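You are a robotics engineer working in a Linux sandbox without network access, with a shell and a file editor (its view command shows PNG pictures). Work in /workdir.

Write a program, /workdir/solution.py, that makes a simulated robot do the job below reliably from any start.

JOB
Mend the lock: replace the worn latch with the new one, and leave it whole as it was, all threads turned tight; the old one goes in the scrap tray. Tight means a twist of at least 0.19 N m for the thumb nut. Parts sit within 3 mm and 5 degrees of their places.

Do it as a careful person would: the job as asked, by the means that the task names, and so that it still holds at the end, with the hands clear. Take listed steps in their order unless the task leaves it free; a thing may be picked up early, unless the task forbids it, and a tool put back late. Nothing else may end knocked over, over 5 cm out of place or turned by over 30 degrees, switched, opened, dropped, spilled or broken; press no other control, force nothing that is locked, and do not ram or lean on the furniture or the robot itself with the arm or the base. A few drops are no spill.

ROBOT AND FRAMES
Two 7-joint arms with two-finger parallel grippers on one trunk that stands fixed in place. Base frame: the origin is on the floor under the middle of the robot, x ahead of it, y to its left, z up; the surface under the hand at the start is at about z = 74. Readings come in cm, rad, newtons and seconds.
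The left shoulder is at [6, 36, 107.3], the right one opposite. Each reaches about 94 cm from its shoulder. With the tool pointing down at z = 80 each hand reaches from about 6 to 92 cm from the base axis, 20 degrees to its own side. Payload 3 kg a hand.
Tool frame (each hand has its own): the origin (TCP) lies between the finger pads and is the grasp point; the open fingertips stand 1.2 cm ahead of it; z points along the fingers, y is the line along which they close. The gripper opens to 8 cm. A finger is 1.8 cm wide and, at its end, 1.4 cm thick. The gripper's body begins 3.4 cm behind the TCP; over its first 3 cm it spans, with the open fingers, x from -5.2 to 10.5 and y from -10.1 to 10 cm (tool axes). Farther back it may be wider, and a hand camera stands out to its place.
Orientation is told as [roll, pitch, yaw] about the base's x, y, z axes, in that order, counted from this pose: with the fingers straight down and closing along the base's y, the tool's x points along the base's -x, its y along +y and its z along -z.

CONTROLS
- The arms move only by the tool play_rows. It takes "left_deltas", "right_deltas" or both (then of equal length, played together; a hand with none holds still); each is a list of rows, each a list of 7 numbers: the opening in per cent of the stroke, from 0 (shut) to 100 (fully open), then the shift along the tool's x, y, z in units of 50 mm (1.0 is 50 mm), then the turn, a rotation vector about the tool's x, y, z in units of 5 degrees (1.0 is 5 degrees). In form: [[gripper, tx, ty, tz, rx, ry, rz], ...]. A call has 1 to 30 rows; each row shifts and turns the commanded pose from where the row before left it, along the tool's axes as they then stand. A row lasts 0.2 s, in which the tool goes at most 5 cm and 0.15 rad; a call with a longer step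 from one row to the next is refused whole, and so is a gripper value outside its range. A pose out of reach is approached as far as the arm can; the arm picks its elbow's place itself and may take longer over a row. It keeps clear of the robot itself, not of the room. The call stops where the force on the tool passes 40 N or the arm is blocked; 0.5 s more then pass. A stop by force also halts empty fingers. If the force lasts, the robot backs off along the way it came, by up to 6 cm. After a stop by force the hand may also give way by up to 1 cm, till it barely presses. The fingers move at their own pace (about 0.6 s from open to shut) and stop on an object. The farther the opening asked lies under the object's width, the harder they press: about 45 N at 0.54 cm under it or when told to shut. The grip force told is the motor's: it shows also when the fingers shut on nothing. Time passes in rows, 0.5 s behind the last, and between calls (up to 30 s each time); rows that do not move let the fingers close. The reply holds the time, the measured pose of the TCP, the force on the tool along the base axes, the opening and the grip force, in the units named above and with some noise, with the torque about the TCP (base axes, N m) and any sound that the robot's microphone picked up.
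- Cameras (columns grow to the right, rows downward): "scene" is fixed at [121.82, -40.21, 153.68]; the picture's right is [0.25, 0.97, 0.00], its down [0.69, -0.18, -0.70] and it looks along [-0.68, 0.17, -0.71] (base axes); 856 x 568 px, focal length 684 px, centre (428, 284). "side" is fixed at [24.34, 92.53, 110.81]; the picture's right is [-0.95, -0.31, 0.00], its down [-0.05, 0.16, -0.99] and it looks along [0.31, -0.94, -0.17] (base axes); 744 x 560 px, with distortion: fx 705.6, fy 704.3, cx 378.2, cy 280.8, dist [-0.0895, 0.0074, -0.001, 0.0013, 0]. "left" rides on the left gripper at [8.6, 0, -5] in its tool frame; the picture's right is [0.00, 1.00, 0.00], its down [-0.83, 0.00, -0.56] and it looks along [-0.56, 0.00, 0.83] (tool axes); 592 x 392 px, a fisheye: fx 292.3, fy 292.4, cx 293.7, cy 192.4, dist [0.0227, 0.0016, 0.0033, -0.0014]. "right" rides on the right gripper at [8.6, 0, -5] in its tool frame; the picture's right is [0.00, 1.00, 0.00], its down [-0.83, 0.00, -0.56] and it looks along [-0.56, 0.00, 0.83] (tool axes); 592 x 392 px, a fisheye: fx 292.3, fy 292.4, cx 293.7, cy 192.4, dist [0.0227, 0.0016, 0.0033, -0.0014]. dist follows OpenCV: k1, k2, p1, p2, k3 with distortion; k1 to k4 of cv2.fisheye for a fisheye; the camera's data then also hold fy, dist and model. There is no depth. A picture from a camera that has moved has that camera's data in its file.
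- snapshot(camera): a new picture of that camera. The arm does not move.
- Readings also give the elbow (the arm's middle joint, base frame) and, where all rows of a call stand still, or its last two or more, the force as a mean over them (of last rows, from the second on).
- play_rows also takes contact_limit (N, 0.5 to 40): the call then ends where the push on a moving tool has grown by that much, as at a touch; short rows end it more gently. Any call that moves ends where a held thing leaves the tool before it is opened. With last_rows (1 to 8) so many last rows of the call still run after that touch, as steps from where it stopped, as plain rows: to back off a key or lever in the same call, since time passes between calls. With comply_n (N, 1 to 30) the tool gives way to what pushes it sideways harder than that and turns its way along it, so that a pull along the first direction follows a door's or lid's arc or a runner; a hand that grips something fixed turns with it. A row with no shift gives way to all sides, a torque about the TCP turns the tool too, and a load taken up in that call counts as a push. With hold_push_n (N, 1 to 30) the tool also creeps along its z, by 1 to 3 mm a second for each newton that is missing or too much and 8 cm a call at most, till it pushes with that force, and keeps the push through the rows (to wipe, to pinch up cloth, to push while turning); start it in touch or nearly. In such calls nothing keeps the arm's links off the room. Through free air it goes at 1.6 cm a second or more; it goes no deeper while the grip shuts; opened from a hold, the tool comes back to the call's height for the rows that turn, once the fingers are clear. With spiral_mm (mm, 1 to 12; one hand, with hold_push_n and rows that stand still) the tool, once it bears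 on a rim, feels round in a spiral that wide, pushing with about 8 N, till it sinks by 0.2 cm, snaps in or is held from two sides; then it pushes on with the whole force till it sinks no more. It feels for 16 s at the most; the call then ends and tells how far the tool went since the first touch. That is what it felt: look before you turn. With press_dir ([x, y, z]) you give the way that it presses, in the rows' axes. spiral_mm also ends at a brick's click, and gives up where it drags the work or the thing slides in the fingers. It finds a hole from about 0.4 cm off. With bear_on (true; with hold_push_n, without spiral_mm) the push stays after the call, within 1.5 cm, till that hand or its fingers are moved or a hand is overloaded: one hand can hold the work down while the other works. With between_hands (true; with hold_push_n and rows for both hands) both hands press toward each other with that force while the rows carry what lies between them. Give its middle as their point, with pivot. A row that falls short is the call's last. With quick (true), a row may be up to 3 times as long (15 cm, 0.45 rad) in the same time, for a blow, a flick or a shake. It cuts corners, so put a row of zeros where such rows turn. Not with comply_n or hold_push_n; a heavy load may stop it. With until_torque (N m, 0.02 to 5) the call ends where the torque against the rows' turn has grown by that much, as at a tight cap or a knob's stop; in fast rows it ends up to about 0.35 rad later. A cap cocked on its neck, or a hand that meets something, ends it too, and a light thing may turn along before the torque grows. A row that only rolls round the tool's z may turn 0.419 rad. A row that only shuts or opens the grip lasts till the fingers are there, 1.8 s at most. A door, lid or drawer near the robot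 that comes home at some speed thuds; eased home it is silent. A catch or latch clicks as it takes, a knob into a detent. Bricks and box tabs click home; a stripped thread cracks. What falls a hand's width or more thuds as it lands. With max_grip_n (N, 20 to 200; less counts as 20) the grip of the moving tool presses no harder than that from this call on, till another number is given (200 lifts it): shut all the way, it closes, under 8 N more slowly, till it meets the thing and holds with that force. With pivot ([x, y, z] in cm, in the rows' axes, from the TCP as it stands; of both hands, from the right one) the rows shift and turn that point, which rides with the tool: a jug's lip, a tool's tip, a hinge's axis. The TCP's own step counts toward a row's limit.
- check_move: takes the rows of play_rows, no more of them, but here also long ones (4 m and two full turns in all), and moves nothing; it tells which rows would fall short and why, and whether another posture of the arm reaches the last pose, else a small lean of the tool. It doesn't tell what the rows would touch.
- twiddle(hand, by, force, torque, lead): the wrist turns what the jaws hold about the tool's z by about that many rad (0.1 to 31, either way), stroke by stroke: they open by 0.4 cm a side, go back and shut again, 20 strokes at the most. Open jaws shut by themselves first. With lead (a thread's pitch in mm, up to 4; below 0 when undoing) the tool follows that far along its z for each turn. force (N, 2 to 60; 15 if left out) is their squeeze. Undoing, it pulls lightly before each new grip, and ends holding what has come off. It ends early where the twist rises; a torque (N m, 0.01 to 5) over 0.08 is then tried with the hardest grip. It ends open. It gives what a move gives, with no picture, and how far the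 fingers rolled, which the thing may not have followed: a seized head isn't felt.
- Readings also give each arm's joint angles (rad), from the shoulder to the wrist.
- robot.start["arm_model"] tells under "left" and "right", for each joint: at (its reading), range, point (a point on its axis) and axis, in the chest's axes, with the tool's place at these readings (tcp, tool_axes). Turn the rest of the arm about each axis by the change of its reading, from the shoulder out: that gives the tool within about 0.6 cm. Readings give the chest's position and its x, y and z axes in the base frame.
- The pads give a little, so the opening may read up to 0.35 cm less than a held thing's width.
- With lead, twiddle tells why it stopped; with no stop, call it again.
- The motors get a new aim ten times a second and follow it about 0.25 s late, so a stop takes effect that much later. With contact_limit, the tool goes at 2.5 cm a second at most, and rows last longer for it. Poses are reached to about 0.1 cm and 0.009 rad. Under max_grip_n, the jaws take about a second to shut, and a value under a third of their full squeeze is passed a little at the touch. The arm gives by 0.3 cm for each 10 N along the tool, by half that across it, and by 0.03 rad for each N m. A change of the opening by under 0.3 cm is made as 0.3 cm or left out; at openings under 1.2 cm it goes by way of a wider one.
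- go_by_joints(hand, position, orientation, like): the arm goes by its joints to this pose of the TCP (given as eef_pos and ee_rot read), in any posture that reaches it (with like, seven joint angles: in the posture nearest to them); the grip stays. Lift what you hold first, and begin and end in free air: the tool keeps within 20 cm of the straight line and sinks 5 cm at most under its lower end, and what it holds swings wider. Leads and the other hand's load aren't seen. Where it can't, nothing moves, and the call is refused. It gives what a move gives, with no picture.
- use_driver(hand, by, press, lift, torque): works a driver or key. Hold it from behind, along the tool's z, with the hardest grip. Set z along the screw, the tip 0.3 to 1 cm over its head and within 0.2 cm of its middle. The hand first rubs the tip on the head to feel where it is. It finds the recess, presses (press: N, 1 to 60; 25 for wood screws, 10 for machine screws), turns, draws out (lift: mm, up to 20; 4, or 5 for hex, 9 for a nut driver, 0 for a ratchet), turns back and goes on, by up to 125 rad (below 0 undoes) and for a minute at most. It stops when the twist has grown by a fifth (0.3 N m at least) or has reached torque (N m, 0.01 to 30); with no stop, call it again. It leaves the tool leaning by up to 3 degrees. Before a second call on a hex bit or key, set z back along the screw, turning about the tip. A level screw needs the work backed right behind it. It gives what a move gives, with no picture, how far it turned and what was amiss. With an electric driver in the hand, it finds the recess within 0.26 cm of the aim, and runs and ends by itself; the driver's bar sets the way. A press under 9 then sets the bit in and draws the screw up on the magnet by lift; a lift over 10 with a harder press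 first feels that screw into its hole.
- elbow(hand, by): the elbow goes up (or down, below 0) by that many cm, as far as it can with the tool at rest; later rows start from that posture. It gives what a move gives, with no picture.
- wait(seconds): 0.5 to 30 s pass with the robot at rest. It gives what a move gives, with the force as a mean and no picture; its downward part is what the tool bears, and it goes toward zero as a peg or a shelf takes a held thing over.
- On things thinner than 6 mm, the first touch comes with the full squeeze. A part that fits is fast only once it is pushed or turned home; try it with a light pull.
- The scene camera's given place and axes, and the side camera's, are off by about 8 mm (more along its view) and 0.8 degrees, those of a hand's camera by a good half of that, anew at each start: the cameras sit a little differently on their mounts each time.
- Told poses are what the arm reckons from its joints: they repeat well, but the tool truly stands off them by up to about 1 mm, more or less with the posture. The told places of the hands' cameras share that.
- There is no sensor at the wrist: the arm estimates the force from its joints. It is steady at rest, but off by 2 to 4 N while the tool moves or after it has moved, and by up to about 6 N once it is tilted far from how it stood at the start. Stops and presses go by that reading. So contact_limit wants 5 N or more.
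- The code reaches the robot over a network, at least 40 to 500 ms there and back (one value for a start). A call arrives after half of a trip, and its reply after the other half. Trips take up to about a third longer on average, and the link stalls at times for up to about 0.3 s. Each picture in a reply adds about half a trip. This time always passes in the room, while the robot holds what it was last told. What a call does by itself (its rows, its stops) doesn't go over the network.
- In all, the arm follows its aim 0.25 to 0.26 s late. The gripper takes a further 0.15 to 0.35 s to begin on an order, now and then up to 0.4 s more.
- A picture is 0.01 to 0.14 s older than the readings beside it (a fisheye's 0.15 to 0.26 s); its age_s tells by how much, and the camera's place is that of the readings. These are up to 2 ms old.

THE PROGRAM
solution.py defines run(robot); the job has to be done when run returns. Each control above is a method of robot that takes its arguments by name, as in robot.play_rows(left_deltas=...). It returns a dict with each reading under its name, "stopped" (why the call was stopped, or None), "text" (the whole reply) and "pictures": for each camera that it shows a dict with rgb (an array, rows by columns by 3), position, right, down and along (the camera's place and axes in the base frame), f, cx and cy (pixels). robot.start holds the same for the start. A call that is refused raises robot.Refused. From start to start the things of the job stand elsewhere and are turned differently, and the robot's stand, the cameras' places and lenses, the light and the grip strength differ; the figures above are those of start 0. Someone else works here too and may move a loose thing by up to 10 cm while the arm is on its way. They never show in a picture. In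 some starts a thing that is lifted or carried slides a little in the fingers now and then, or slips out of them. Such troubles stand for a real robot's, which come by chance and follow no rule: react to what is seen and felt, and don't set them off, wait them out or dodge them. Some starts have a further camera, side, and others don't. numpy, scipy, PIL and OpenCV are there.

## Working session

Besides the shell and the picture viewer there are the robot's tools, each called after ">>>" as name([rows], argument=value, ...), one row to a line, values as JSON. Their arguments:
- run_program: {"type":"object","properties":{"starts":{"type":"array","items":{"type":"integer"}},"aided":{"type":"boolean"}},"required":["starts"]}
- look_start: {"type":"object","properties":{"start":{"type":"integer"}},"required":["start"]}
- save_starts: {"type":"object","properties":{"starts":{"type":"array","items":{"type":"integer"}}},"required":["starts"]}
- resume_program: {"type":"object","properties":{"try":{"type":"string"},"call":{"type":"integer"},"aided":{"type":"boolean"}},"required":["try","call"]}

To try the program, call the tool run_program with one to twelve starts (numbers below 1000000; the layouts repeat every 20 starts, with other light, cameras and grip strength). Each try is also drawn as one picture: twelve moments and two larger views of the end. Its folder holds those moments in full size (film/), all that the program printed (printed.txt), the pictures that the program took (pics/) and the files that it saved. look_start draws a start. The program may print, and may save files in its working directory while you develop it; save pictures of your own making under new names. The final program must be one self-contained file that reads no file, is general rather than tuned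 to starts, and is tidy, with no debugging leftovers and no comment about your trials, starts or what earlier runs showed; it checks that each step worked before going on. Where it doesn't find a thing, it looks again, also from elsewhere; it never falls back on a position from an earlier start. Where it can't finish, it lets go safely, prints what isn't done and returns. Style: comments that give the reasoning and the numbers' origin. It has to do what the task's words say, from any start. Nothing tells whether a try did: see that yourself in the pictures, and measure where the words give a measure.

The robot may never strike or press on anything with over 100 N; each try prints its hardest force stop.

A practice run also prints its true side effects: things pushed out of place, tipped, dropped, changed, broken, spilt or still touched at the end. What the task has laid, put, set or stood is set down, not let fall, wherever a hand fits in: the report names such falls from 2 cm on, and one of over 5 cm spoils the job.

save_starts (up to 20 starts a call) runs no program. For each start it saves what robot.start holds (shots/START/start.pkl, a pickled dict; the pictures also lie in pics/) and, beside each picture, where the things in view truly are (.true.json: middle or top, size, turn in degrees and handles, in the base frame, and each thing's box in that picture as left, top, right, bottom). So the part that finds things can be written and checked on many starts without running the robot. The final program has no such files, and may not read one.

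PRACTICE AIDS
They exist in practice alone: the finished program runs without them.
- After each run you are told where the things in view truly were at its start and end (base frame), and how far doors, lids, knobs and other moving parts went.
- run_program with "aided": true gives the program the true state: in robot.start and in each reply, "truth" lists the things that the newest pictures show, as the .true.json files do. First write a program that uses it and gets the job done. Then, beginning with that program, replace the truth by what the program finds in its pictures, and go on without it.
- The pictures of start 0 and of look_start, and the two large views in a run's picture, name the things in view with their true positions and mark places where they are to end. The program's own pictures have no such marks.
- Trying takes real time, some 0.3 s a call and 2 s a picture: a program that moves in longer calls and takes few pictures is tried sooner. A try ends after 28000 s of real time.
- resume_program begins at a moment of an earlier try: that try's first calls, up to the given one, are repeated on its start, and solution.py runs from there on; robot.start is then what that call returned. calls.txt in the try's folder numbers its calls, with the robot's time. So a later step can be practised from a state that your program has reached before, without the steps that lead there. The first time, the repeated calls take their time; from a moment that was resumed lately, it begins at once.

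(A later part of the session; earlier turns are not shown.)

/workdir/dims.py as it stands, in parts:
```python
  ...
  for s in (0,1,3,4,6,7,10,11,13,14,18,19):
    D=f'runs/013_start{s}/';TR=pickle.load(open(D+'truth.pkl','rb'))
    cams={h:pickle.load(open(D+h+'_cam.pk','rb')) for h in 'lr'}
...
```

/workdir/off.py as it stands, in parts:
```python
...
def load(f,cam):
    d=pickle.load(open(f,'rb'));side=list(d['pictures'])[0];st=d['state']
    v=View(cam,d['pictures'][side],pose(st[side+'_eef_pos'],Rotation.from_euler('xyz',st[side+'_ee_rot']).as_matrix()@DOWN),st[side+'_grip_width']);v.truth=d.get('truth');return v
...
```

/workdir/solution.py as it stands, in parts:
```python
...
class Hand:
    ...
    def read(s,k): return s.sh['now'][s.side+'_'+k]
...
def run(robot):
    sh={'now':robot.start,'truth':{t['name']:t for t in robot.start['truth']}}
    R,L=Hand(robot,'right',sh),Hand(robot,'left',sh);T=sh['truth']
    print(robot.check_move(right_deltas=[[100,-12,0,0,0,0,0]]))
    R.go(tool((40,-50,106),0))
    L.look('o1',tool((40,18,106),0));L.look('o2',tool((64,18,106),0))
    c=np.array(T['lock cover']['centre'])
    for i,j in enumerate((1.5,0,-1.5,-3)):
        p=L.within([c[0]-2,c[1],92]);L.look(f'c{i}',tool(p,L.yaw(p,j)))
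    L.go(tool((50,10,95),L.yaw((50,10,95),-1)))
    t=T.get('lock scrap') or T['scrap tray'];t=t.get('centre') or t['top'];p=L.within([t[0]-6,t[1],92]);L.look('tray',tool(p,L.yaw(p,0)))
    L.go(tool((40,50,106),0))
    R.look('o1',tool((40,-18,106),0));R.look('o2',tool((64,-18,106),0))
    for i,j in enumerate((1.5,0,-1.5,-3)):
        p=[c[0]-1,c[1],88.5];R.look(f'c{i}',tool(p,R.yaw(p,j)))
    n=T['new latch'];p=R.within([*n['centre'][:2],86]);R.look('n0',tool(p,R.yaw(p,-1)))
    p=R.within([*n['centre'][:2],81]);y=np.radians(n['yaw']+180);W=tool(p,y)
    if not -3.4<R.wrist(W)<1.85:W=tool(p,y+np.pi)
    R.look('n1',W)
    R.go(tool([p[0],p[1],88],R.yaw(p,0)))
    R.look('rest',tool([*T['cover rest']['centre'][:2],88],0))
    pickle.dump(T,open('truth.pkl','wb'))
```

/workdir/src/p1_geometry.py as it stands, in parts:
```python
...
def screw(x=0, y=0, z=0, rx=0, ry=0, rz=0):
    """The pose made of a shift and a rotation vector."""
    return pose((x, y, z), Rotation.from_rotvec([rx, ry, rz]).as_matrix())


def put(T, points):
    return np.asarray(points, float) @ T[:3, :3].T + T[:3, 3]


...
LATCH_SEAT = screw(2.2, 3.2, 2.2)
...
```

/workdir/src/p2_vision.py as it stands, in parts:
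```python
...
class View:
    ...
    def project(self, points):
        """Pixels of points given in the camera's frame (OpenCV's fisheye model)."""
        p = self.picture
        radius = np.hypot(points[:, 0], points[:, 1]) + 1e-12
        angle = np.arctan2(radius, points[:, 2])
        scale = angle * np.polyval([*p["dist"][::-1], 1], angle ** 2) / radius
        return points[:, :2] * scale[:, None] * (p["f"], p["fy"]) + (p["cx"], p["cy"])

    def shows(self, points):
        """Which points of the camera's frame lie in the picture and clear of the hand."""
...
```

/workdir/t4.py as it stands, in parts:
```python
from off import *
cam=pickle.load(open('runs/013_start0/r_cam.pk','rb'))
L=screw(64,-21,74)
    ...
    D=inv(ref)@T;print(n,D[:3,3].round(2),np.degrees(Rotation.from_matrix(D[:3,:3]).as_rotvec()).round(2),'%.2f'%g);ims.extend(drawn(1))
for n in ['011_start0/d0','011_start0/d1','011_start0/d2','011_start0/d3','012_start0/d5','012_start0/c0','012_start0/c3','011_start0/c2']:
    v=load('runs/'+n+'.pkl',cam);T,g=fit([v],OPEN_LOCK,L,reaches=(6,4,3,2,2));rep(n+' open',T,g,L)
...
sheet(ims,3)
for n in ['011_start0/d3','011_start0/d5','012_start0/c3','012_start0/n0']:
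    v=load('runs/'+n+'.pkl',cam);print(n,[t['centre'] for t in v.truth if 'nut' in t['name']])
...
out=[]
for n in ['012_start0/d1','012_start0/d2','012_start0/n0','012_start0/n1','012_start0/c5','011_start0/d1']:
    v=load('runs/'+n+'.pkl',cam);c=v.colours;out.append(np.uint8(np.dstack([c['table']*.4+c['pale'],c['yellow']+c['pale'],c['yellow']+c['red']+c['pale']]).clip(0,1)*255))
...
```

View /workdir/v/a.png

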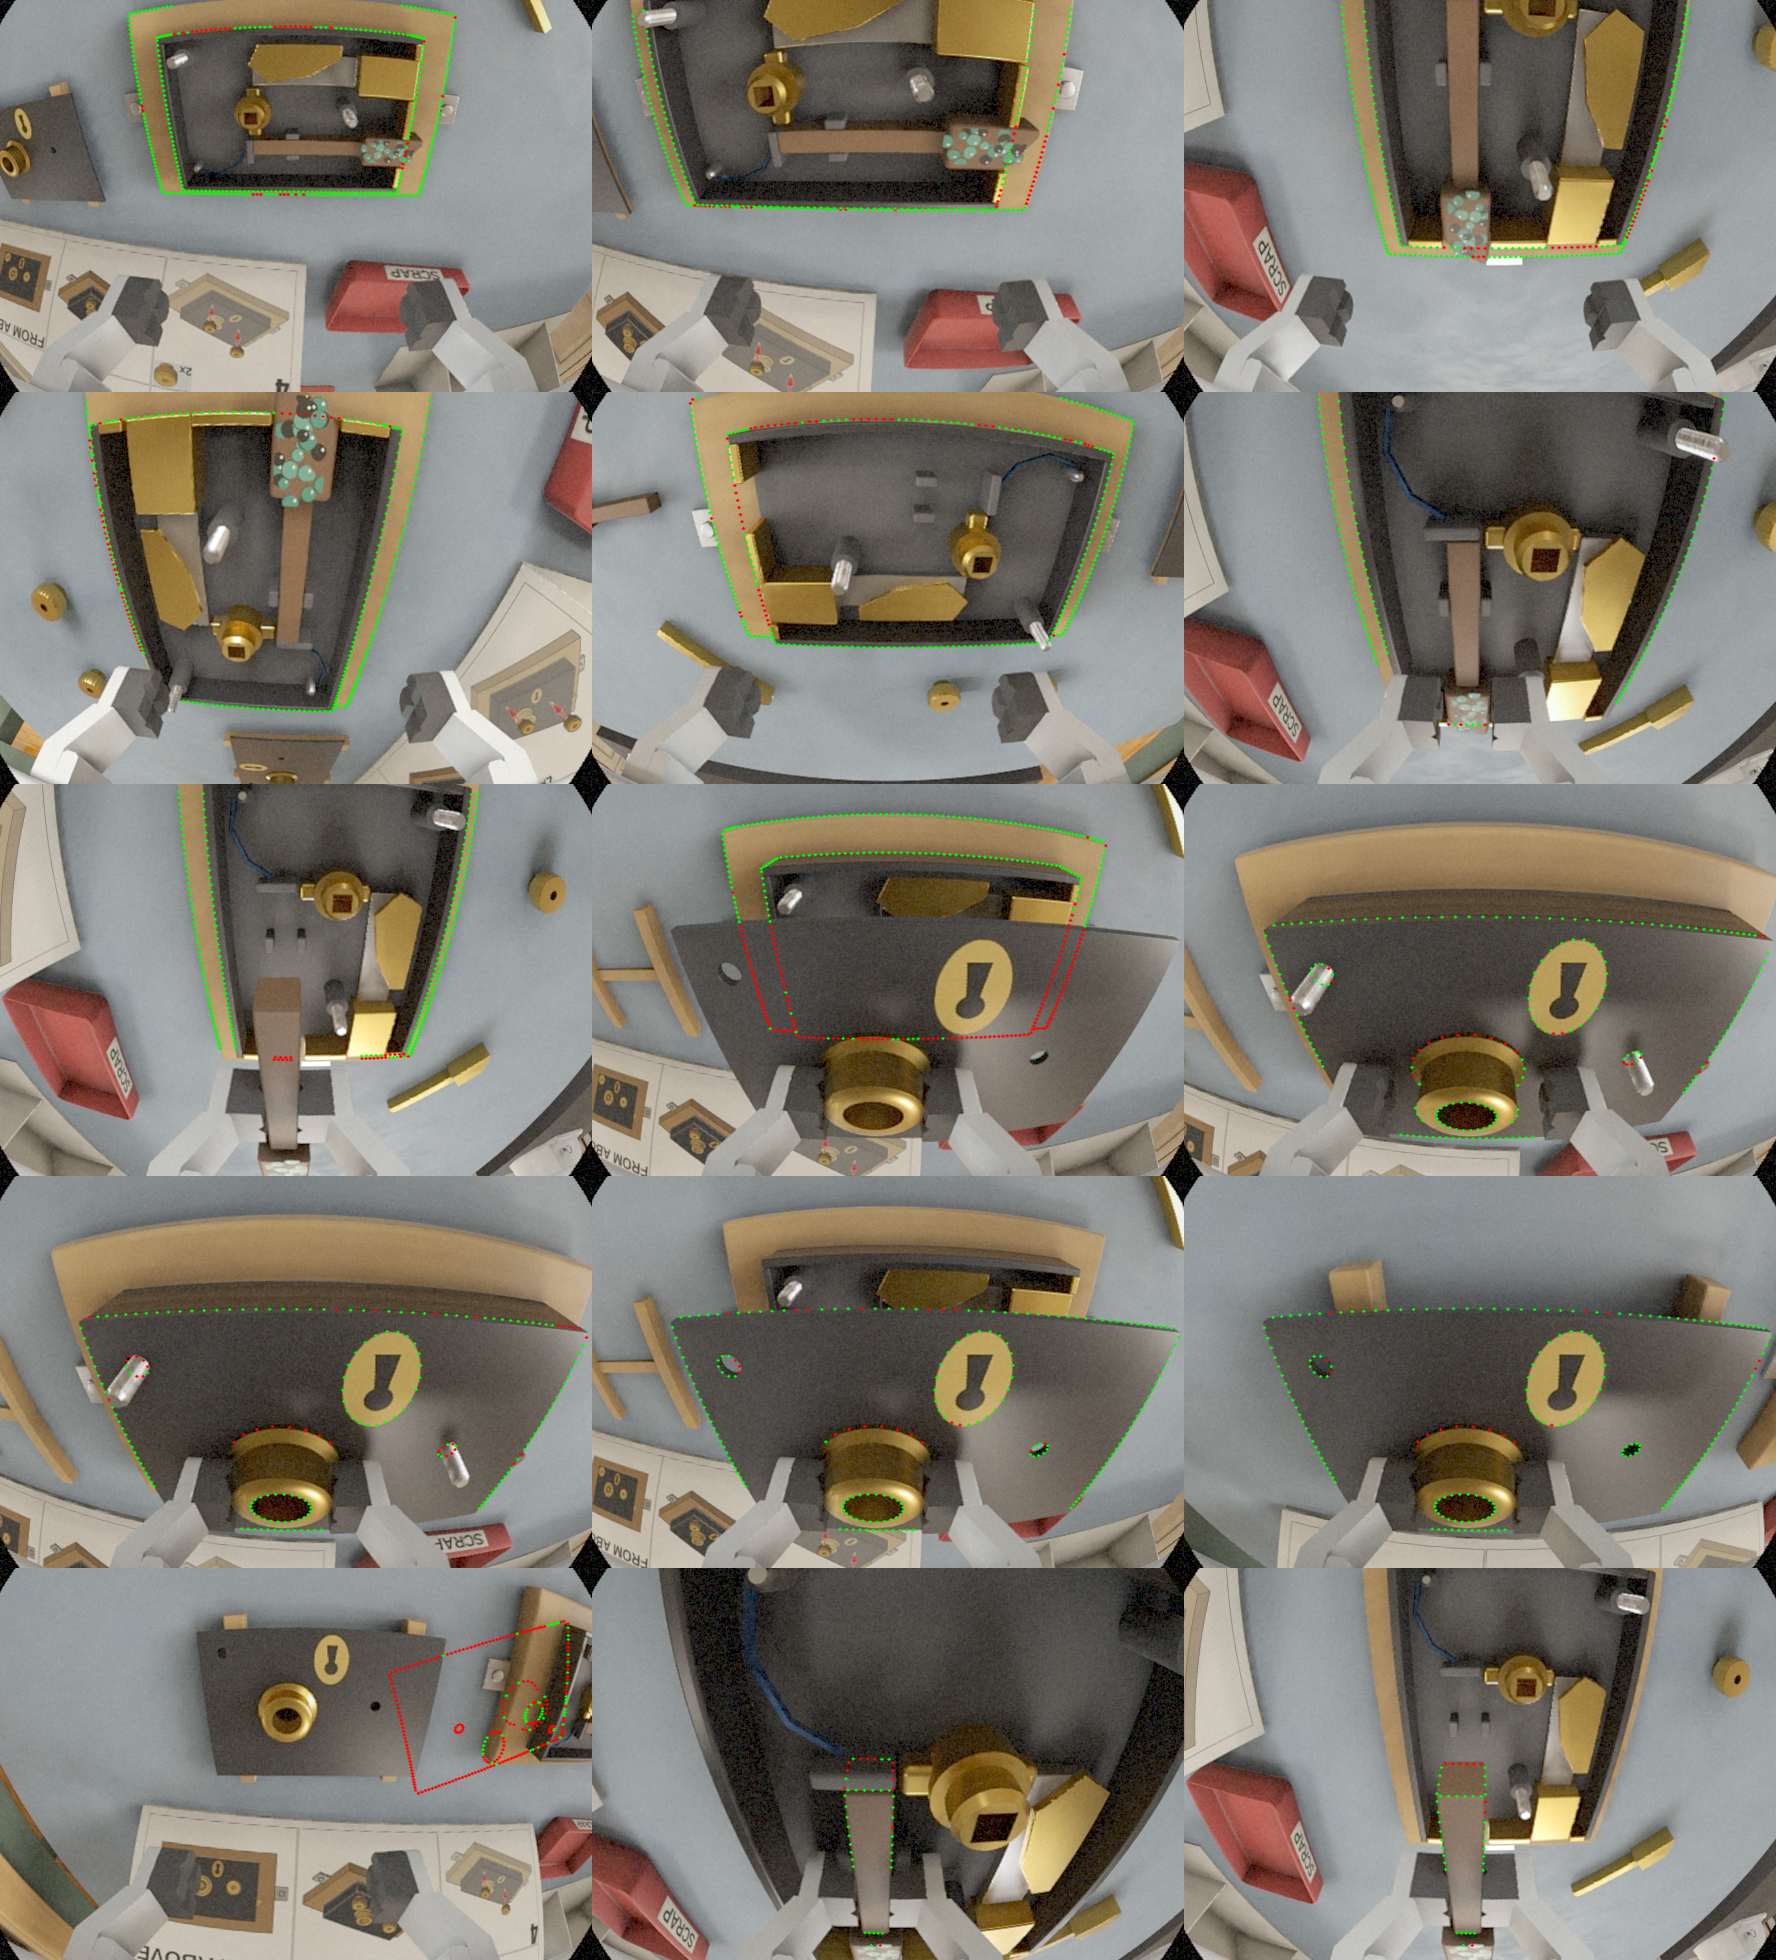

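View /workdir/v/b.png

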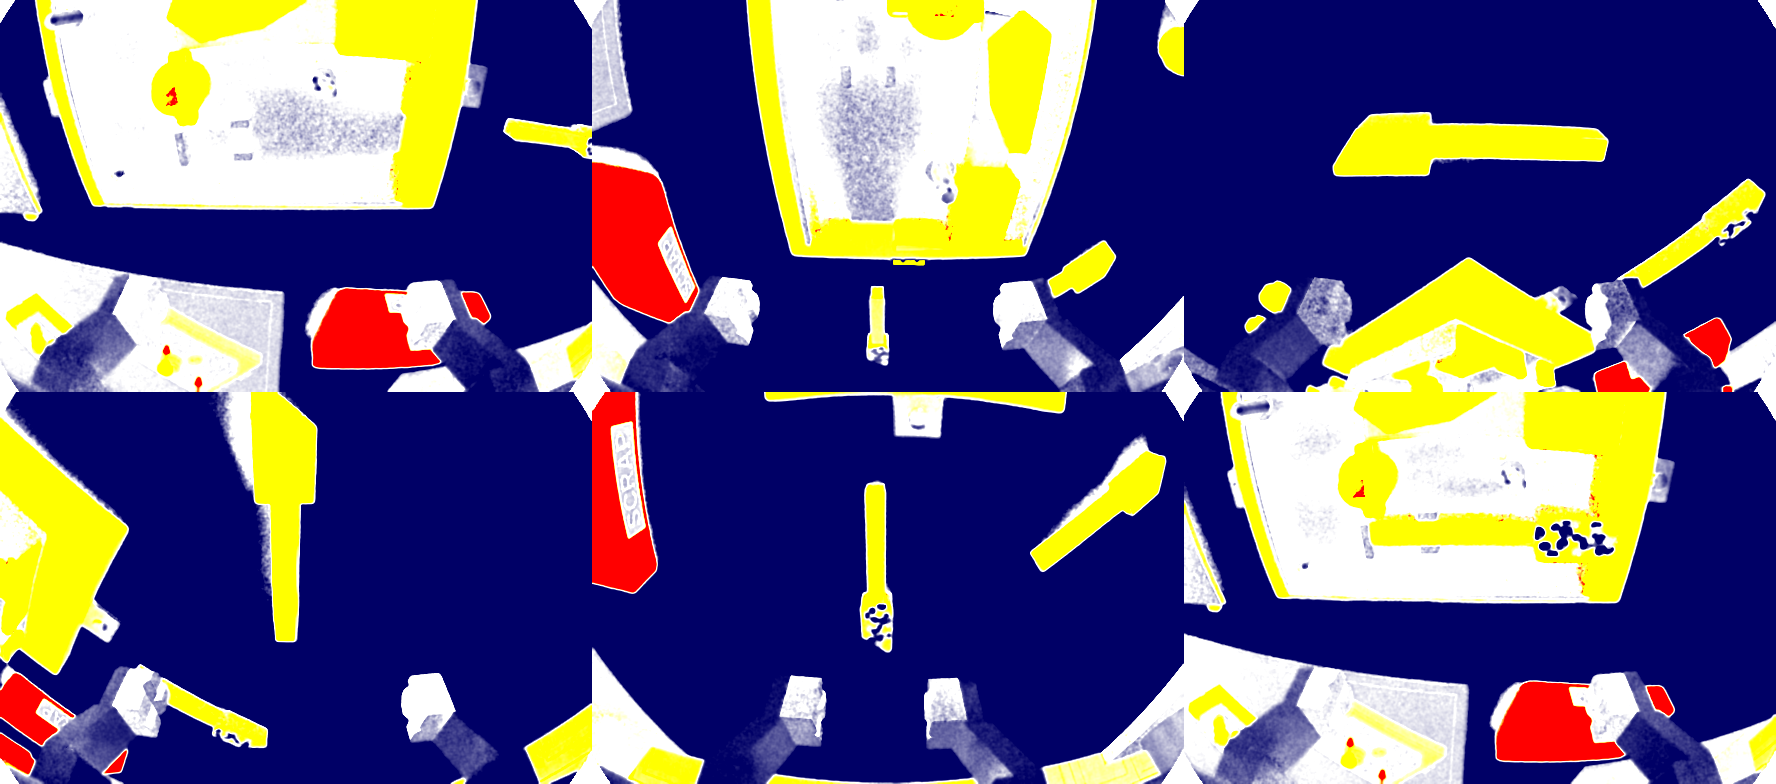

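```bash
cd /workdir && for r in 008 009 010; do echo == $r; sed -n '/^def run/,$p' runs/${r}_start0/solution.py; cut -c1-190 runs/${r}_start0/printed.txt | head -48; done
```

```text
== 008
def run(robot):
    a=Arm(robot,'right');a.grip=45
    z=80.3
    a.go([60.2,-27,z],rot(yaw=2.0));settle(a,[60.2,-27,z],rot(yaw=0));brief(a,'start','thumb')
    for i in range(8):
        a.jaws(0,max_grip_n=200);brief(a,'grip')
        spin(a,0,-.1);spin(a,-1.2,-.02,tail=2);brief(a,'turn','thumb')
        z0=a.pose()[0][2]
        spin(a,0,-.2,tail=2);brief(a,'pull')
        if a.pose()[0][2]-z0>.14:break
        spin(a,0,.3);a.jaws(45);spin(a,1.2)
    a.go(a.pose()[0]+[0,0,1.5],step=.5);brief(a,'off','thumb');a.snap('c0')
    settle(a,[60.2,-27,82],rot(yaw=3.5))
    a.go([60.2,-27,79.5],step=.2,contact_limit=5);brief(a,'down','thumb');a.snap('c1')
    spin(a,0,.1,tail=2);brief(a,'press')
    for i in range(14):
        spin(a,4.2,.067,tail=0,until_torque=.12);brief(a,'in','thumb')
        if a.last['stopped']:break
        a.jaws(45);spin(a,-4.2);a.jaws(0);brief(a,' g')
    for tq in (.1,.2,.3,.4,.5):
        a.jaws(45);settle(a,[60.2,-27,79.8],rot(yaw=2));a.jaws(0);brief(a,'grip','thumb')
        spin(a,1.0,0,step=.03,until_torque=tq);brief(a,'tq %s'%tq,'thumb')
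    a.jaws(45)
start 397.1 [60.1, -27.01, 80.29] [0.004, -0.002, 0.003] F [0.6, 0.6, -0.7] T [-0.2, 0.09, -0.05] w 3.55 0.0  [([52.0, -22.0, 74.9], 157.0, 0), ([60.2, -27.0, 79.7], -89.0, 0)]
grip 398.6 [60.12, -26.97, 80.3] [0.004, -0.002, 0.003] F [0.69, 1.73, -0.49] T [-0.25, 0.05, 0.03] w 2.52 45.4  
turn 401.1 [60.19, -27.08, 80.32] [0.003, -0.003, 1.209] F [0.07, -1.77, -2.23] T [-0.19, 0.03, -0.13] w 2.52 45.0  [([52.0, -22.0, 74.9], 157.0, 0), ([60.2, -27.0, 79.7], -20.0, 0)]
pull 402.6 [60.19, -27.08, 80.32] [0.005, -0.003, 1.209] F [1.32, -1.81, -6.8] T [-0.16, -0.01, -0.13] w 2.52 45.1  
grip 407.2 [60.13, -26.98, 80.35] [0.007, -0.002, 0.003] F [0.39, 1.42, 0.3] T [-0.28, 0.04, -0.2] w 2.5 44.5  
turn 410.5 [60.2, -27.06, 80.38] [0.003, -0.002, 1.208] F [1.21, -2.75, -4.01] T [-0.1, 0.19, -0.08] w 2.47 44.9  [([52.0, -22.0, 74.9], 157.0, 0), ([60.2, -27.0, 79.7], 51.0, 0)]
pull 411.9 [60.2, -27.06, 80.39] [0.002, -0.002, 1.202] F [2.6, -0.51, -9.39] T [-0.1, 0.15, -0.06] w 2.47 45.0  
grip 417.2 [60.16, -26.99, 80.37] [0.009, -0.003, 0.007] F [1.2, 2.41, 0.3] T [-0.18, 0.23, -0.12] w 2.5 45.5  
turn 419.7 [60.2, -27.03, 80.41] [0.004, -0.004, 1.206] F [1.85, 0.93, -2.61] T [-0.14, 0.27, -0.08] w 2.47 44.7  [([52.0, -22.0, 74.9], 157.0, 0), ([60.2, -27.0, 79.8], 116.0, 0)]
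pull 421.2 [60.2, -27.03, 80.41] [0.004, -0.004, 1.206] F [2.67, 1.62, -7.08] T [-0.12, 0.27, -0.07] w 2.47 44.8  
grip 425.8 [60.18, -26.99, 80.39] [0.009, -0.004, 0.001] F [0.54, 1.8, 0.41] T [-0.17, 0.14, -0.03] w 2.52 44.8  
turn 429.1 [60.21, -27.02, 80.42] [0.003, -0.004, 1.202] F [1.41, 0.77, -3.06] T [-0.32, 0.11, 0.05] w 2.52 45.0  [([52.0, -22.0, 74.9], 157.0, 0), ([60.2, -27.0, 79.8], -175.0, 0)]
pull 430.6 [60.21, -27.02, 80.42] [0.003, -0.004, 1.202] F [2.5, 1.51, -8.46] T [-0.32, 0.11, 0.06] w 2.52 44.6  
grip 435.5 [60.14, -27.0, 80.42] [0.007, -0.004, 0.002] F [1.69, 0.79, 0.65] T [-0.24, 0.25, -0.04] w 2.52 44.9  
turn 438.7 [60.18, -27.07, 80.44] [0.002, -0.004, 1.203] F [1.84, 1.12, -4.64] T [-0.28, 0.18, -0.08] w 2.51 45.0  [([52.0, -22.0, 74.9], 157.0, 0), ([60.2, -27.0, 79.8], -106.0, 0)]
pull 440.2 [60.18, -27.07, 80.44] [0.002, -0.003, 1.201] F [2.67, 2.15, -9.97] T [-0.29, 0.15, -0.09] w 2.51 45.2  
grip 445.7 [60.18, -26.98, 80.47] [0.009, 0.002, 0.002] F [-0.06, 0.4, 0.38] T [-0.23, 0.08, -0.02] w 2.47 44.9  
turn 448.2 [60.17, -27.03, 80.55] [0.002, -0.003, 1.203] F [1.22, 0.38, -0.31] T [-0.15, 0.16, -0.16] w 2.47 44.5  [([52.0, -22.0, 74.9], 157.0, 0), ([60.2, -27.0, 79.9], -37.0, 0)]
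pull 449.6 [60.2, -27.04, 80.69] [0.002, -0.003, 1.203] F [0.66, -0.47, 0.76] T [-0.1, 0.18, -0.18] w 2.47 45.6  
off 450.9 [60.16, -27.01, 82.23] [0.002, -0.003, 1.203] F [0.7, 1.6, 0.2] T [-0.21, 0.13, -0.09] w 2.47 45.7  [([52.0, -22.0, 74.9], 157.0, 0), ([60.1, -27.0, 81.5], -37.0, 0)]
STOP stopped in row 9 (right hand): the force on the tool changed by as much as was asked; the commanded pose now lies on the row's line, as far along as the tool got
down 459.7 [60.24, -26.98, 80.5] [0.005, -0.002, -2.778] F [0.6, 0.3, -0.1] T [-0.17, 0.11, -0.17] w 2.47 45.1 stopped in row 9 (right hand): the force on the tool changed [([52.0, -22.0, 74
press 461.4 [60.24, -26.98, 80.5] [0.005, -0.002, -2.778] F [-0.16, 0.1, 2.4] T [-0.17, 0.14, -0.17] w 2.47 45.6  
STOP stopped in row 3 (right hand): the torque grew by the amount asked; the commanded pose is now the measured one
in 462.5 [60.24, -26.99, 80.5] [0.003, 0.0, -3.11] F [0.7, 1.8, 0.7] T [-0.28, 0.05, 0.0] w 2.47 45.2 stopped in row 3 (right hand): the torque grew by the amount [([52.0, -22.0, 74.9], 157.
grip 469.7 [60.24, -26.99, 79.87] [0.005, -0.004, 2.002] F [0.21, 0.15, 0.06] T [-0.23, 0.05, -0.04] w 2.51 45.0  [([52.0, -22.0, 74.9], 157.0, 0), ([60.2, -27.0, 79.8], 76.0, 0)]
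STOP stopped in row 5 (right hand): the torque grew by the amount asked; the commanded pose is now the measured one
tq 0.1 471.5 [60.24, -26.99, 79.87] [0.005, -0.003, 1.91] F [0.6, 0.8, -0.4] T [-0.24, 0.16, 0.01] w 2.51 45.3 stopped in row 5 (right hand): the torque grew by the amount [([52.0, -22.0, 74
grip 476.7 [60.25, -27.03, 79.88] [0.0, 0.0, 2.004] F [1.67, 2.13, -0.29] T [-0.41, 0.25, -0.06] w 2.48 45.4  [([52.0, -22.0, 74.9], 157.0, 0), ([60.2, -27.0, 79.8], 70.0, 0)]
tq 0.2 485.4 [60.21, -27.02, 79.86] [0.0, 0.0, 1.002] F [0.9, 0.6, 0.8] T [-0.21, 0.14, -0.05] w 2.48 44.9  [([52.0, -22.0, 74.9], 157.0, 0), ([60.2, -27.0, 79.8], 13.0, 0)]
grip 492.2 [60.21, -26.96, 79.74] [-0.002, 0.001, 2.0] F [1.23, 0.66, 1.37] T [-0.23, 0.13, -0.09] w 2.5 44.8  [([52.0, -22.0, 74.9], 157.0, 0), ([60.2, -27.0, 79.8], 13.0, 0)]
tq 0.3 501.6 [60.25, -26.95, 79.72] [0.0, 0.002, 1.0] F [0.3, 1.5, -3.8] T [-0.17, 0.06, 0.02] w 2.48 45.0  [([52.0, -22.0, 74.9], 157.0, 0), ([60.2, -27.0, 79.8], -45.0, 0)]
grip 509.0 [60.24, -27.01, 79.8] [0.002, 0.005, 2.003] F [2.16, 1.79, 0.03] T [-0.2, 0.11, -0.03] w 2.5 45.4  [([52.0, -22.0, 74.9], 157.0, 0), ([60.2, -27.0, 79.8], -46.0, 0)]
tq 0.4 517.3 [60.21, -27.0, 79.78] [0.004, 0.005, 1.009] F [1.5, 1.1, 0.3] T [-0.19, 0.23, -0.16] w 2.5 45.0  [([52.0, -22.0, 74.9], 157.0, 0), ([60.2, -27.0, 79.7], -103.0, 0)]
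grip 523.7 [60.26, -27.02, 79.81] [-0.002, 0.002, 2.002] F [2.1, 0.41, 0.93] T [-0.33, 0.17, -0.07] w 2.52 45.3  [([52.0, -22.0, 74.9], 157.0, 0), ([60.2, -27.0, 79.7], -104.0, 0)]
tq 0.5 532.0 [60.22, -27.02, 79.79] [-0.002, 0.004, 0.998] F [1.9, 0.8, 0.5] T [-0.23, 0.31, -0.01] w 2.51 45.2  [([52.0, -22.0, 74.9], 157.0, 0), ([60.2, -27.0, 79.7], -162.0, 0)]
== 009
def run(robot):
    a=Arm(robot,'right');a.grip=45
    z=80.25
    a.go([60.22,-27,z],rot(yaw=2.0));settle(a,[60.22,-27,z],rot(yaw=3.4));brief(a,'start','thumb');tz(a,8)
    for i in range(14):
        a.jaws(0,max_grip_n=200)
        spin(a,4.2,.067,tail=0,until_torque=.25);brief(a,'in','thumb')
        if a.last['stopped']:tz(a);break
        a.jaws(45);spin(a,-4.2)
    for tq in (.2,.25,.3,.4,.5,.7):
        a.jaws(45);settle(a,[60.22,-27,79.75],rot(yaw=2));a.jaws(0);brief(a,'grip','thumb')
        spin(a,.8,0,step=.03,until_torque=tq);brief(a,'tq %s'%tq,'thumb');extra(a.last);tz(a)
    a.jaws(45)
    for tq in (.15,.2,.25,.3,.4):
        a.jaws(45);settle(a,[60.22,-27,79.75],rot(yaw=1));a.jaws(0);brief(a,'grip','thumb')
        spin(a,-.3,0,step=.02,until_torque=tq);brief(a,'undo tq %s'%tq,'thumb');tz(a,3)
    a.jaws(45)
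start 540.1 [60.23, -26.95, 80.29] [-0.002, 0.002, -2.89] F [0.4, 0.6, 0.2] T [-0.19, 0.17, -0.08] w 3.61 0.1  [([52.0, -22.0, 74.9], 157.0, 0), ([60.2, -27.0, 79.7], -162.0, 0)]
    tz [-0.07, -0.07, -0.06, -0.07, -0.08, -0.07, -0.08, -0.08]
in 553.5 [60.26, -26.99, 80.2] [-0.003, -0.003, -0.817] F [3.6, 1.3, -0.3] T [-0.19, 0.35, -0.13] w 2.52 44.9  [([52.0, -22.0, 74.9], 157.0, 0), ([60.2, -27.0, 79.7], -43.0, 0)]
in 562.3 [60.25, -27.0, 80.15] [0.004, -0.002, -0.813] F [0.2, 1.9, 2.7] T [-0.34, 0.21, -0.02] w 2.52 44.9  [([52.0, -22.0, 74.9], 157.0, 0), ([60.2, -27.0, 79.6], 76.0, 0)]
in 570.7 [60.25, -26.99, 79.97] [0.002, 0.0, -0.815] F [0.7, 1.9, -0.2] T [-0.33, 0.21, -0.09] w 2.51 45.0  [([52.0, -22.0, 74.9], 157.0, 0), ([60.2, -27.0, 79.5], -164.0, 0)]
in 579.3 [60.23, -26.99, 79.88] [0.0, -0.004, -0.812] F [0.0, 0.9, 2.9] T [-0.28, 0.26, -0.02] w 2.51 44.7  [([52.0, -22.0, 74.9], 157.0, 0), ([60.2, -27.0, 79.5], -45.0, 0)]
in 587.5 [60.26, -27.01, 79.76] [0.002, 0.0, -0.81] F [0.4, 2.1, 0.0] T [-0.17, 0.22, -0.14] w 2.51 44.7  [([52.0, -22.0, 74.9], 157.0, 0), ([60.2, -27.0, 79.4], 74.0, 0)]
in 595.7 [60.26, -27.01, 79.66] [0.002, 0.0, -0.812] F [-0.9, 2.8, 1.1] T [-0.13, 0.06, -0.12] w 2.54 44.5  [([52.0, -22.0, 74.9], 157.0, 0), ([60.2, -27.0, 79.3], -167.0, 0)]
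in 603.9 [60.27, -27.03, 79.55] [0.0, 0.0, -0.815] F [4.6, 2.1, -0.9] T [-0.4, 0.33, 0.0] w 2.54 44.4  [([52.0, -22.0, 74.9], 157.0, 0), ([60.2, -27.0, 79.3], -48.0, 0)]
STOP stopped in row 8 (right hand): the torque grew by the amount asked; the commanded pose is now the measured one
in 613.1 [60.22, -26.99, 79.54] [0.0, 0.0, 0.723] F [0.0, 1.0, 2.0] T [-0.34, 0.01, -0.04] w 2.54 45.0 stopped in row 8 (right hand): the torque grew by the amount [([52.0, -22.0, 74.9], 157
    tz [-0.05, -0.04, -0.07, -0.03, -0.03]
grip 625.3 [60.24, -26.97, 79.74] [0.004, 0.0, 2.0] F [2.12, 1.13, -0.38] T [-0.26, 0.33, -0.09] w 2.47 45.3  [([52.0, -22.0, 74.9], 157.0, 0), ([60.2, -27.0, 79.2], 160.0, 0)]
tq 0.2 632.3 [60.25, -26.97, 79.72] [0.002, -0.006, 1.204] F [1.0, 0.9, 1.2] T [-0.41, 0.22, -0.06] w 2.47 45.4  [([52.0, -22.0, 74.9], 157.0, 0), ([60.2, -27.0, 79.2], 114.0, 0)]
   >> []
    tz [-0.09, -0.09, -0.08, -0.07, -0.07]
grip 644.3 [60.26, -27.06, 79.81] [-0.005, -0.005, 1.997] F [1.7, 0.78, -0.85] T [-0.28, 0.23, -0.03] w 2.52 44.8  [([52.0, -22.0, 74.9], 157.0, 0), ([60.2, -27.0, 79.2], 114.0, 0)]
tq 0.25 652.1 [60.19, -27.06, 79.8] [0.0, -0.002, 1.204] F [-0.4, 1.2, 1.2] T [-0.43, 0.03, 0.1] w 2.52 45.1  [([52.0, -22.0, 74.9], 157.0, 0), ([60.2, -27.0, 79.2], 72.0, 0)]
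   >> []
    tz [-0.1, 0.0, -0.14, -0.12, -0.18]
grip 664.3 [60.21, -26.97, 79.72] [0.0, 0.006, 2.004] F [-0.67, -0.35, 1.55] T [-0.3, 0.28, -0.09] w 2.47 44.7  [([52.0, -22.0, 74.9], 157.0, 0), ([60.2, -27.0, 79.2], 73.0, 0)]
STOP stopped in row 3 (right hand): the torque grew by the amount asked; the commanded pose is now the measured one
tq 0.3 665.6 [60.22, -26.98, 79.72] [0.0, 0.005, 1.981] F [3.8, 1.1, -0.4] T [-0.29, 0.5, -0.17] w 2.47 45.3 stopped in row 3 (right hand): the torque grew by the amount [([52.0, -22.0, 74.9
   >> ['stopped in row 3 (right hand): the torque grew by the amount asked; the commanded pose is now the measured one']
    tz [-0.12, -0.04, -0.04, -0.06, -0.1]
grip 676.6 [60.24, -27.0, 79.73] [0.0, -0.003, 2.002] F [1.71, 1.03, 0.47] T [-0.2, 0.08, 0.05] w 2.47 45.4  [([52.0, -22.0, 74.9], 157.0, 0), ([60.2, -27.0, 79.2], 70.0, 0)]
STOP stopped in row 3 (right hand): the torque grew by the amount asked; the commanded pose is now the measured one
tq 0.4 678.3 [60.23, -26.99, 79.73] [0.0, -0.004, 1.946] F [2.4, 0.9, 0.5] T [-0.32, 0.23, -0.17] w 2.47 44.8 stopped in row 3 (right hand): the torque grew by the amount [([52.0, -22.0, 74.
   >> ['stopped in row 3 (right hand): the torque grew by the amount asked; the commanded pose is now the measured one']
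    tz [0.05, -0.06, 0.04, 0.06, -0.03]
grip 687.6 [60.23, -26.98, 79.72] [0.0, -0.003, 1.997] F [1.14, -0.45, -0.71] T [-0.05, 0.14, 0.03] w 2.47 45.2  [([52.0, -22.0, 74.9], 157.0, 0), ([60.2, -27.0, 79.2], 68.0, 0)]
tq 0.5 695.9 [60.23, -26.98, 79.71] [0.0, -0.002, 1.213] F [0.9, 0.9, -0.9] T [-0.3, 0.03, 0.46] w 2.5 44.4  [([52.0, -22.0, 74.9], 157.0, 0), ([60.2, -27.0, 79.2], 59.0, 0)]
   >> []
    tz [0.27, 0.1, 0.08, 0.15, 0.1]
grip 707.8 [60.21, -26.99, 79.74] [0.0, 0.005, 2.0] F [0.73, 0.83, 0.71] T [-0.33, 0.37, -0.13] w 2.52 45.6  [([52.0, -22.0, 74.9], 157.0, 0), ([60.2, -27.0, 79.2], 58.0, 0)]
tq 0.7 715.7 [60.2, -27.01, 79.73] [0.0, 0.0, 1.213] F [2.3, 1.0, -0.4] T [-0.41, 0.06, 0.2] w 2.47 44.8  [([52.0, -22.0, 74.9], 157.0, 0), ([60.2, -27.0, 79.2], 57.0, 0)]
   >> []
    tz [0.13, 0.0, 0.17, 0.03, -0.01]
grip 727.5 [60.23, -26.96, 79.75] [-0.002, 0.007, 0.995] F [1.49, 0.64, 0.03] T [-0.12, 0.51, 0.02] w 2.52 45.7  [([52.0, -22.0, 74.9], 157.0, 0), ([60.2, -27.0, 79.2], 56.0, 0)]
STOP stopped in row 2 (right hand): the torque grew by the amount asked; the commanded pose is now the measured one
undo tq 0.15 728.7 [60.23, -26.97, 79.75] [0.0, 0.007, 1.007] F [0.7, 0.4, 1.2] T [-0.1, 0.55, 0.04] w 2.52 45.0 stopped in row 2 (right hand): the torque grew by the amount [([52.0, -22.0, 
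    tz [-0.02, -0.17, -0.06]
grip 735.7 [60.22, -26.98, 79.75] [0.002, -0.002, 1.0] F [1.11, 0.77, 0.94] T [-0.2, 0.3, -0.3] w 2.52 45.3  [([52.0, -22.0, 74.9], 157.0, 0), ([60.2, -27.0, 79.2], 56.0, 0)]
STOP stopped in row 2 (right hand): the torque grew by the amount asked; the commanded pose is now the measured one
undo tq 0.2 737.0 [60.22, -26.98, 79.75] [0.0, 0.0, 1.014] F [-0.8, 0.5, 2.7] T [-0.22, 0.28, 0.03] w 2.52 44.9 stopped in row 2 (right hand): the torque grew by the amount [([52.0, -22.0, 7
    tz [-0.13, -0.1, -0.25]
grip 744.1 [60.22, -26.98, 79.74] [0.0, -0.002, 0.995] F [1.19, 0.9, 1.61] T [-0.36, -0.06, -0.08] w 2.52 44.3  [([52.0, -22.0, 74.9], 157.0, 0), ([60.2, -27.0, 79.2], 57.0, 0)]
STOP stopped in row 3 (right hand): the torque grew by the amount asked; the commanded pose is now the measured one
== 010
def run(robot):
    a=Arm(robot,'right');a.grip=45
    undo(a,(63.6,-17.6),(50,-24));undo(a,(60.2,-27),(50,-33))
    a.go([63,-21,90],rot(),grip=100);a.snap('c0');a.go([64,-21,85],rot());a.snap('c1');a.go([64,-21,85],rot(yaw=1.57));a.snap('c2')
start 8.6 [63.59, -17.59, 79.7] [0.002, -0.004, -0.605] F [0.8, 0.3, 0.7] T [-0.1, 0.14, -0.05] w 3.6 0.0  [([63.6, -17.6, 79.2], -90.0, 0), ([60.2, -27.0, 79.2], -90.0, 0)]
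 break 11.5 [63.6, -17.56, 79.74] [0.002, -0.003, -0.405] F [3.0, 3.5, 0.7] T [-0.05, 0.11, -0.14] w 2.52 44.8  [([63.6, -17.6, 79.2], -78.0, 0), ([60.2, -27.0, 79.2], -90.0, 0)]
 break 13.1 [63.6, -17.56, 79.74] [0.002, -0.003, -0.206] F [1.3, 3.7, -0.4] T [-0.16, 0.13, -0.07] w 2.52 44.6  [([63.6, -17.6, 79.2], -67.0, 0), ([60.2, -27.0, 79.2], -90.0, 0)]
 break 14.8 [63.6, -17.57, 79.75] [0.002, -0.004, -0.009] F [2.3, 3.3, -0.1] T [-0.15, 0.23, -0.06] w 2.52 45.7  [([63.6, -17.6, 79.2], -56.0, 0), ([60.2, -27.0, 79.2], -90.0, 0)]
turn 17.9 [63.67, -17.59, 79.82] [0.002, 0.002, -2.681] F [6.39, 4.23, -2.52] T [-0.23, 0.04, -0.1] w 2.51 44.7  [([63.6, -17.6, 79.3], 151.0, 0), ([60.2, -27.0, 79.2], -90.0, 0)]
turn 29.7 [63.62, -17.62, 79.93] [0.002, -0.002, -2.691] F [1.29, 0.96, -1.04] T [-0.22, 0.01, 0.05] w 2.5 45.2  [([63.6, -17.6, 79.3], 33.0, 0), ([60.2, -27.0, 79.2], -90.0, 0)]
turn 41.5 [63.64, -17.59, 80.02] [0.0, 0.005, -2.693] F [1.76, 2.4, -0.52] T [-0.32, 0.15, -0.05] w 2.47 44.5  
turn 53.0 [63.67, -17.58, 80.18] [0.002, 0.004, -2.681] F [6.13, 5.01, -2.21] T [-0.25, 0.26, 0.01] w 2.47 45.0  
turn 63.8 [63.65, -17.58, 80.23] [0.0, 0.005, -2.684] F [6.25, 3.63, 0.45] T [-0.28, 0.16, -0.04] w 2.47 45.1  
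turn 75.5 [63.59, -17.62, 80.33] [0.002, 0.002, -2.69] F [1.37, 1.6, -0.05] T [-0.19, 0.0, -0.14] w 2.47 45.1  
turn 87.5 [63.63, -17.62, 80.46] [0.0, 0.004, -2.686] F [1.12, 1.35, -1.09] T [-0.19, 0.03, -0.06] w 2.47 44.6  
turn 98.3 [63.65, -17.59, 80.54] [0.002, 0.004, -2.686] F [5.9, 2.32, 0.15] T [-0.01, 0.23, 0.0] w 2.47 44.8  
pull 99.6 [63.65, -17.59, 80.54] [0.002, 0.002, -2.686] F [7.8, 3.25, -4.58] T [-0.03, 0.22, -0.01] w 2.47 45.3  
turn 111.2 [63.61, -17.6, 80.76] [0.003, 0.0, -2.693] F [0.84, 0.42, 0.58] T [-0.15, 0.13, -0.1] w 2.47 44.5  
pull 112.4 [63.59, -17.6, 80.98] [0.003, 0.0, -2.695] F [1.11, 0.85, 1.1] T [-0.18, 0.22, -0.04] w 2.47 45.7  
off 113.9 [63.56, -17.66, 84.98] [0.001, 0.0, -2.685] F [0.8, 0.9, 0.1] T [-0.19, 0.11, -0.08] w 2.47 44.5  [([63.6, -17.6, 84.1], -78.0, 0), ([60.2, -27.0, 79.2], -90.0, 0)]
STOP stopped in row 6 (right hand): the force on the tool changed by as much as was asked; the commanded pose now lies on the row's line, as far along as the tool got
set 124.7 [50.03, -24.01, 75.76] [-0.004, 0.002, -0.007] F [0.6, 0.5, 0.0] T [-0.36, 0.11, -0.12] w 2.47 45.0 stopped in row 6 (right hand): the force on the tool changed 
start 134.4 [60.16, -26.92, 79.85] [-0.002, 0.0, -0.594] F [0.7, 1.2, -0.1] T [-0.22, 0.03, -0.04] w 3.58 0.1  [([50.0, -24.0, 74.9], 75.0, 0), ([60.2, -27.0, 79.2], -90.0, 0)]
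 break 137.3 [60.15, -26.96, 79.84] [-0.002, 0.0, -0.4] F [1.0, -0.3, 0.4] T [-0.18, 0.2, 0.0] w 2.52 44.9  [([50.0, -24.0, 74.9], 75.0, 0), ([60.2, -27.0, 79.2], -79.0, 0)]
 break 139.0 [60.14, -26.97, 79.84] [-0.002, 0.0, -0.199] F [1.1, 0.1, 0.9] T [-0.22, 0.17, -0.02] w 2.52 45.9  [([50.0, -24.0, 74.9], 75.0, 0), ([60.2, -27.0, 79.2], -67.0, 0)]
 break 140.6 [60.16, -26.96, 79.81] [-0.002, 0.0, 0.002] F [0.3, 0.4, 3.1] T [-0.17, 0.29, -0.01] w 2.52 44.7  [([50.0, -24.0, 74.9], 75.0, 0), ([60.2, -27.0, 79.2], -56.0, 0)]
turn 143.7 [60.3, -26.97, 79.9] [0.004, -0.006, -2.675] F [3.67, -0.85, -3.73] T [-0.25, -0.01, -0.08] w 2.52 45.4  [([50.0, -24.0, 74.9], 75.0, 0), ([60.2, -27.0, 79.3], 151.0, 0)]
turn 154.9 [60.23, -26.99, 79.94] [0.002, -0.003, -2.675] F [3.82, -0.26, -4.42] T [-0.19, 0.11, -0.15] w 2.51 44.7  [([50.0, -24.0, 74.9], 75.0, 0), ([60.2, -27.0, 79.3], 33.0, 0)]
turn 166.8 [60.22, -27.01, 80.06] [0.0, -0.004, -2.68] F [1.43, 2.17, -3.32] T [-0.43, 0.11, -0.1] w 2.5 45.1  
turn 178.6 [60.23, -27.01, 80.23] [0.004, -0.003, -2.681] F [-0.01, -0.15, -2.74] T [-0.15, 0.11, 0.01] w 2.47 45.1  
turn 189.6 [60.33, -26.95, 80.25] [0.004, -0.003, -2.677] F [3.58, -0.65, -2.65] T [0.06, -0.06, -0.05] w 2.47 45.5  
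turn 199.7 [60.26, -26.99, 80.43] [0.004, 0.0, -2.678] F [3.46, 0.22, -3.54] T [-0.21, 0.11, -0.14] w 2.47 45.1  
turn 210.8 [60.22, -27.01, 80.51] [0.002, -0.002, -2.682] F [0.62, 0.28, -3.54] T [-0.18, 0.07, -0.12] w 2.47 45.5  
turn 222.6 [60.24, -27.0, 80.62] [0.004, -0.002, -2.679] F [3.03, 0.47, -5.33] T [-0.15, 0.1, -0.2] w 2.47 45.6  
pull 223.8 [60.24, -27.0, 80.62] [0.004, -0.002, -2.679] F [4.92, 1.08, -10.6] T [-0.13, 0.09, -0.22] w 2.47 45.0  
turn 237.3 [60.22, -27.01, 80.77] [-0.002, 0.002, -2.683] F [0.81, 0.11, 0.04] T [-0.11, 0.18, -0.04] w 2.47 45.1  
pull 238.5 [60.23, -26.96, 81.03] [-0.002, 0.002, -2.683] F [0.2, 0.21, -0.43] T [-0.14, 0.22, -0.08] w 2.47 45.2  
off 240.0 [60.15, -26.96, 85.03] [-0.002, 0.002, -2.683] F [0.9, -0.8, -1.6] T [-0.07, 0.11, -0.17] w 2.47 45.3  [([50.0, -24.0, 74.9], 75.0, 0), ([60.1, -26.9, 84.1], -78.0, 0)]
STOP stopped in row 6 (right hand): the force on the tool changed by as much as was asked; the commanded pose now lies on the row's line, as far along as the tool got
set 250.4 [50.01, -32.95, 75.81] [0.002, 0.002, -0.007] F [1.6, 0.4, 0.2] T [-0.17, 0.24, -0.13] w 2.47 45.2 stopped in row 6 (right hand): the force on the tool changed 
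```

```bash
cd /workdir && ls src && sed -n '/^def undo/,/^def run/p' runs/010_start0/solution.py; python3 - <<'E'
exec(open('off.py').read())
# colour of brass against the worn latch
def red(v,T):
    P=put(inv(v.eye)@T,np.c_[np.zeros(6),np.linspace(-5,1,6),np.full(6,1.1)]);P=P[v.shows(P)]
    uv=v.project(P).round().astype(int);rgb=cv2.GaussianBlur(v.picture['rgb'].astype(np.float32),(0,0),.8)[uv[:,1],uv[:,0]]
    r,g,b=(np.log(rgb+6)-v.camera.table_colour).T
    return np.median(r+b-2*g).round(2),np.median(r-b).round(2),np.median(g).round(2)
cam=pickle.load(open('runs/013_start0/r_cam.pk','rb'))
for n in ['011_start0/d0','011_start0/d1','011_start0/d2','011_start0/d3']:
    print('worn',red(load('runs/'+n+'.pkl',cam),screw(64,-21,74)@LATCH_SEAT))
for n in ['012_start0/c5','012_start0/n0']:
    print('worn',red(load('runs/'+n+'.pkl',cam),screw(66.1,-.3,74)))
for s in (0,1,3,4,6,7,10,11,13,14,18,19):
    D=f'runs/013_start{s}/';o=[]
    for n in ('l_o1','r_o1','r_n0','r_n1'):
        v=load(D+n+'.pkl',pickle.load(open(D+n[0]+'_cam.pk','rb')));t=[q for q in v.truth if q['name']=='new latch']
        if t:o.append([float(x) for x in np.round(np.float64(red(v,screw(*t[0]['centre'][:2],74,rz=np.radians(t[0]['yaw']+90)))),2)])
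    print(s,o)
E
```

```text
collect.py
dbg.py
p0_doc.py
p1_geometry.py
p2_vision.py
p3_hand.py
def undo(a,xy,park):
    z=79.75
    a.go([*xy,85],rot(yaw=-.6),grip=45);settle(a,[*xy,z+1],rot(yaw=-.6));settle(a,[*xy,z],rot(yaw=-.6));brief(a,'start','thumb')
    for i in range(14):
        a.jaws(0,max_grip_n=200)
        if i==0:
            for j in range(3): spin(a,-.2,step=.05);brief(a,' break','thumb')
            spin(a,-3.6,-.167,tail=2)
        else:
            spin(a,0,-.1);spin(a,-4.2,-.067,tail=2)
        brief(a,'turn','thumb' if i<2 else None)
        if i>=7:
            z0=a.pose()[0][2]
            spin(a,0,-.2,tail=2);brief(a,'pull')
            if a.pose()[0][2]-z0>.14:break
            spin(a,0,.2)
        spin(a,0,.1);a.jaws(45);spin(a,4.2)
    a.go(a.pose()[0]+[0,0,4],step=1);brief(a,'off','thumb')
    a.go([*xy,85],rot(yaw=1.5));a.go([*park,85],rot());a.go([*park,76.5]);a.go([*park,74.5],step=.2,contact_limit=5);brief(a,'set');a.jaws(45);a.go([*park,85])
def run(robot):
worn (np.float32(0.0), np.float32(1.03), np.float32(-0.78))
worn (np.float32(-0.0), np.float32(1.05), np.float32(-0.72))
worn (np.float32(0.03), np.float32(0.93), np.float32(-0.75))
worn (np.float32(-0.01), np.float32(1.05), np.float32(-0.67))
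worn (np.float32(0.05), np.float32(0.9), np.float32(-0.62))
worn (np.float32(0.04), np.float32(0.91), np.float32(-0.57))
0 [[-0.62, 1.57, -0.64], [-0.71, 1.4, 0.3], [-0.77, 1.54, 0.03], [-0.69, 1.67, -0.63]]
1 [[-0.82, 1.8, -0.52], [-0.58, 1.18, 0.19], [-0.76, 1.48, 0.16], [-0.7, 1.69, -0.53]]
3 [[-0.21, 0.38, 0.42], [-0.66, 1.42, -0.09], [-0.72, 1.48, 0.0], [-0.54, 0.94, 0.43]]
4 [[-0.78, 1.68, -0.42], [-0.58, 1.2, 0.2], [-0.69, 1.29, 0.38], [-0.68, 1.66, -0.44]]
6 [[-0.66, 1.42, -0.48], [-0.53, 0.95, 0.37], [-0.8, 1.56, -0.04], [-0.6, 1.16, 0.33]]
7 [[-0.68, 1.41, -0.4], [-0.53, 1.23, -0.14], [-0.74, 1.4, 0.07], [-0.69, 1.66, -0.8]]
10 [[-0.72, 1.38, 0.17], [-0.49, 1.06, 0.07], [-0.76, 1.3, 0.3], [-0.72, 1.66, -0.59]]
11 [[-0.43, 0.61, 0.4], [-0.59, 1.31, 0.03], [-0.71, 1.32, 0.07], [-0.77, 1.78, -0.98]]
13 [[-0.71, 1.52, -0.45], [-0.81, 1.67, -0.27], [-0.84, 1.55, -0.0], [-0.77, 1.63, -0.34]]
14 [[-0.7, 1.69, -0.79], [-0.58, 1.25, -0.02], [-0.76, 1.45, 0.08], [-0.75, 1.61, -0.41]]
18 [[-0.8, 1.64, -0.48], [-0.64, 1.35, -0.06], [-0.8, 1.65, -0.21], [-0.72, 1.68, -0.58]]
19 [[-0.78, 1.72, -0.49], [-0.64, 1.23, 0.36], [-0.74, 1.51, 0.1], [-0.71, 1.66, -0.38]]
```

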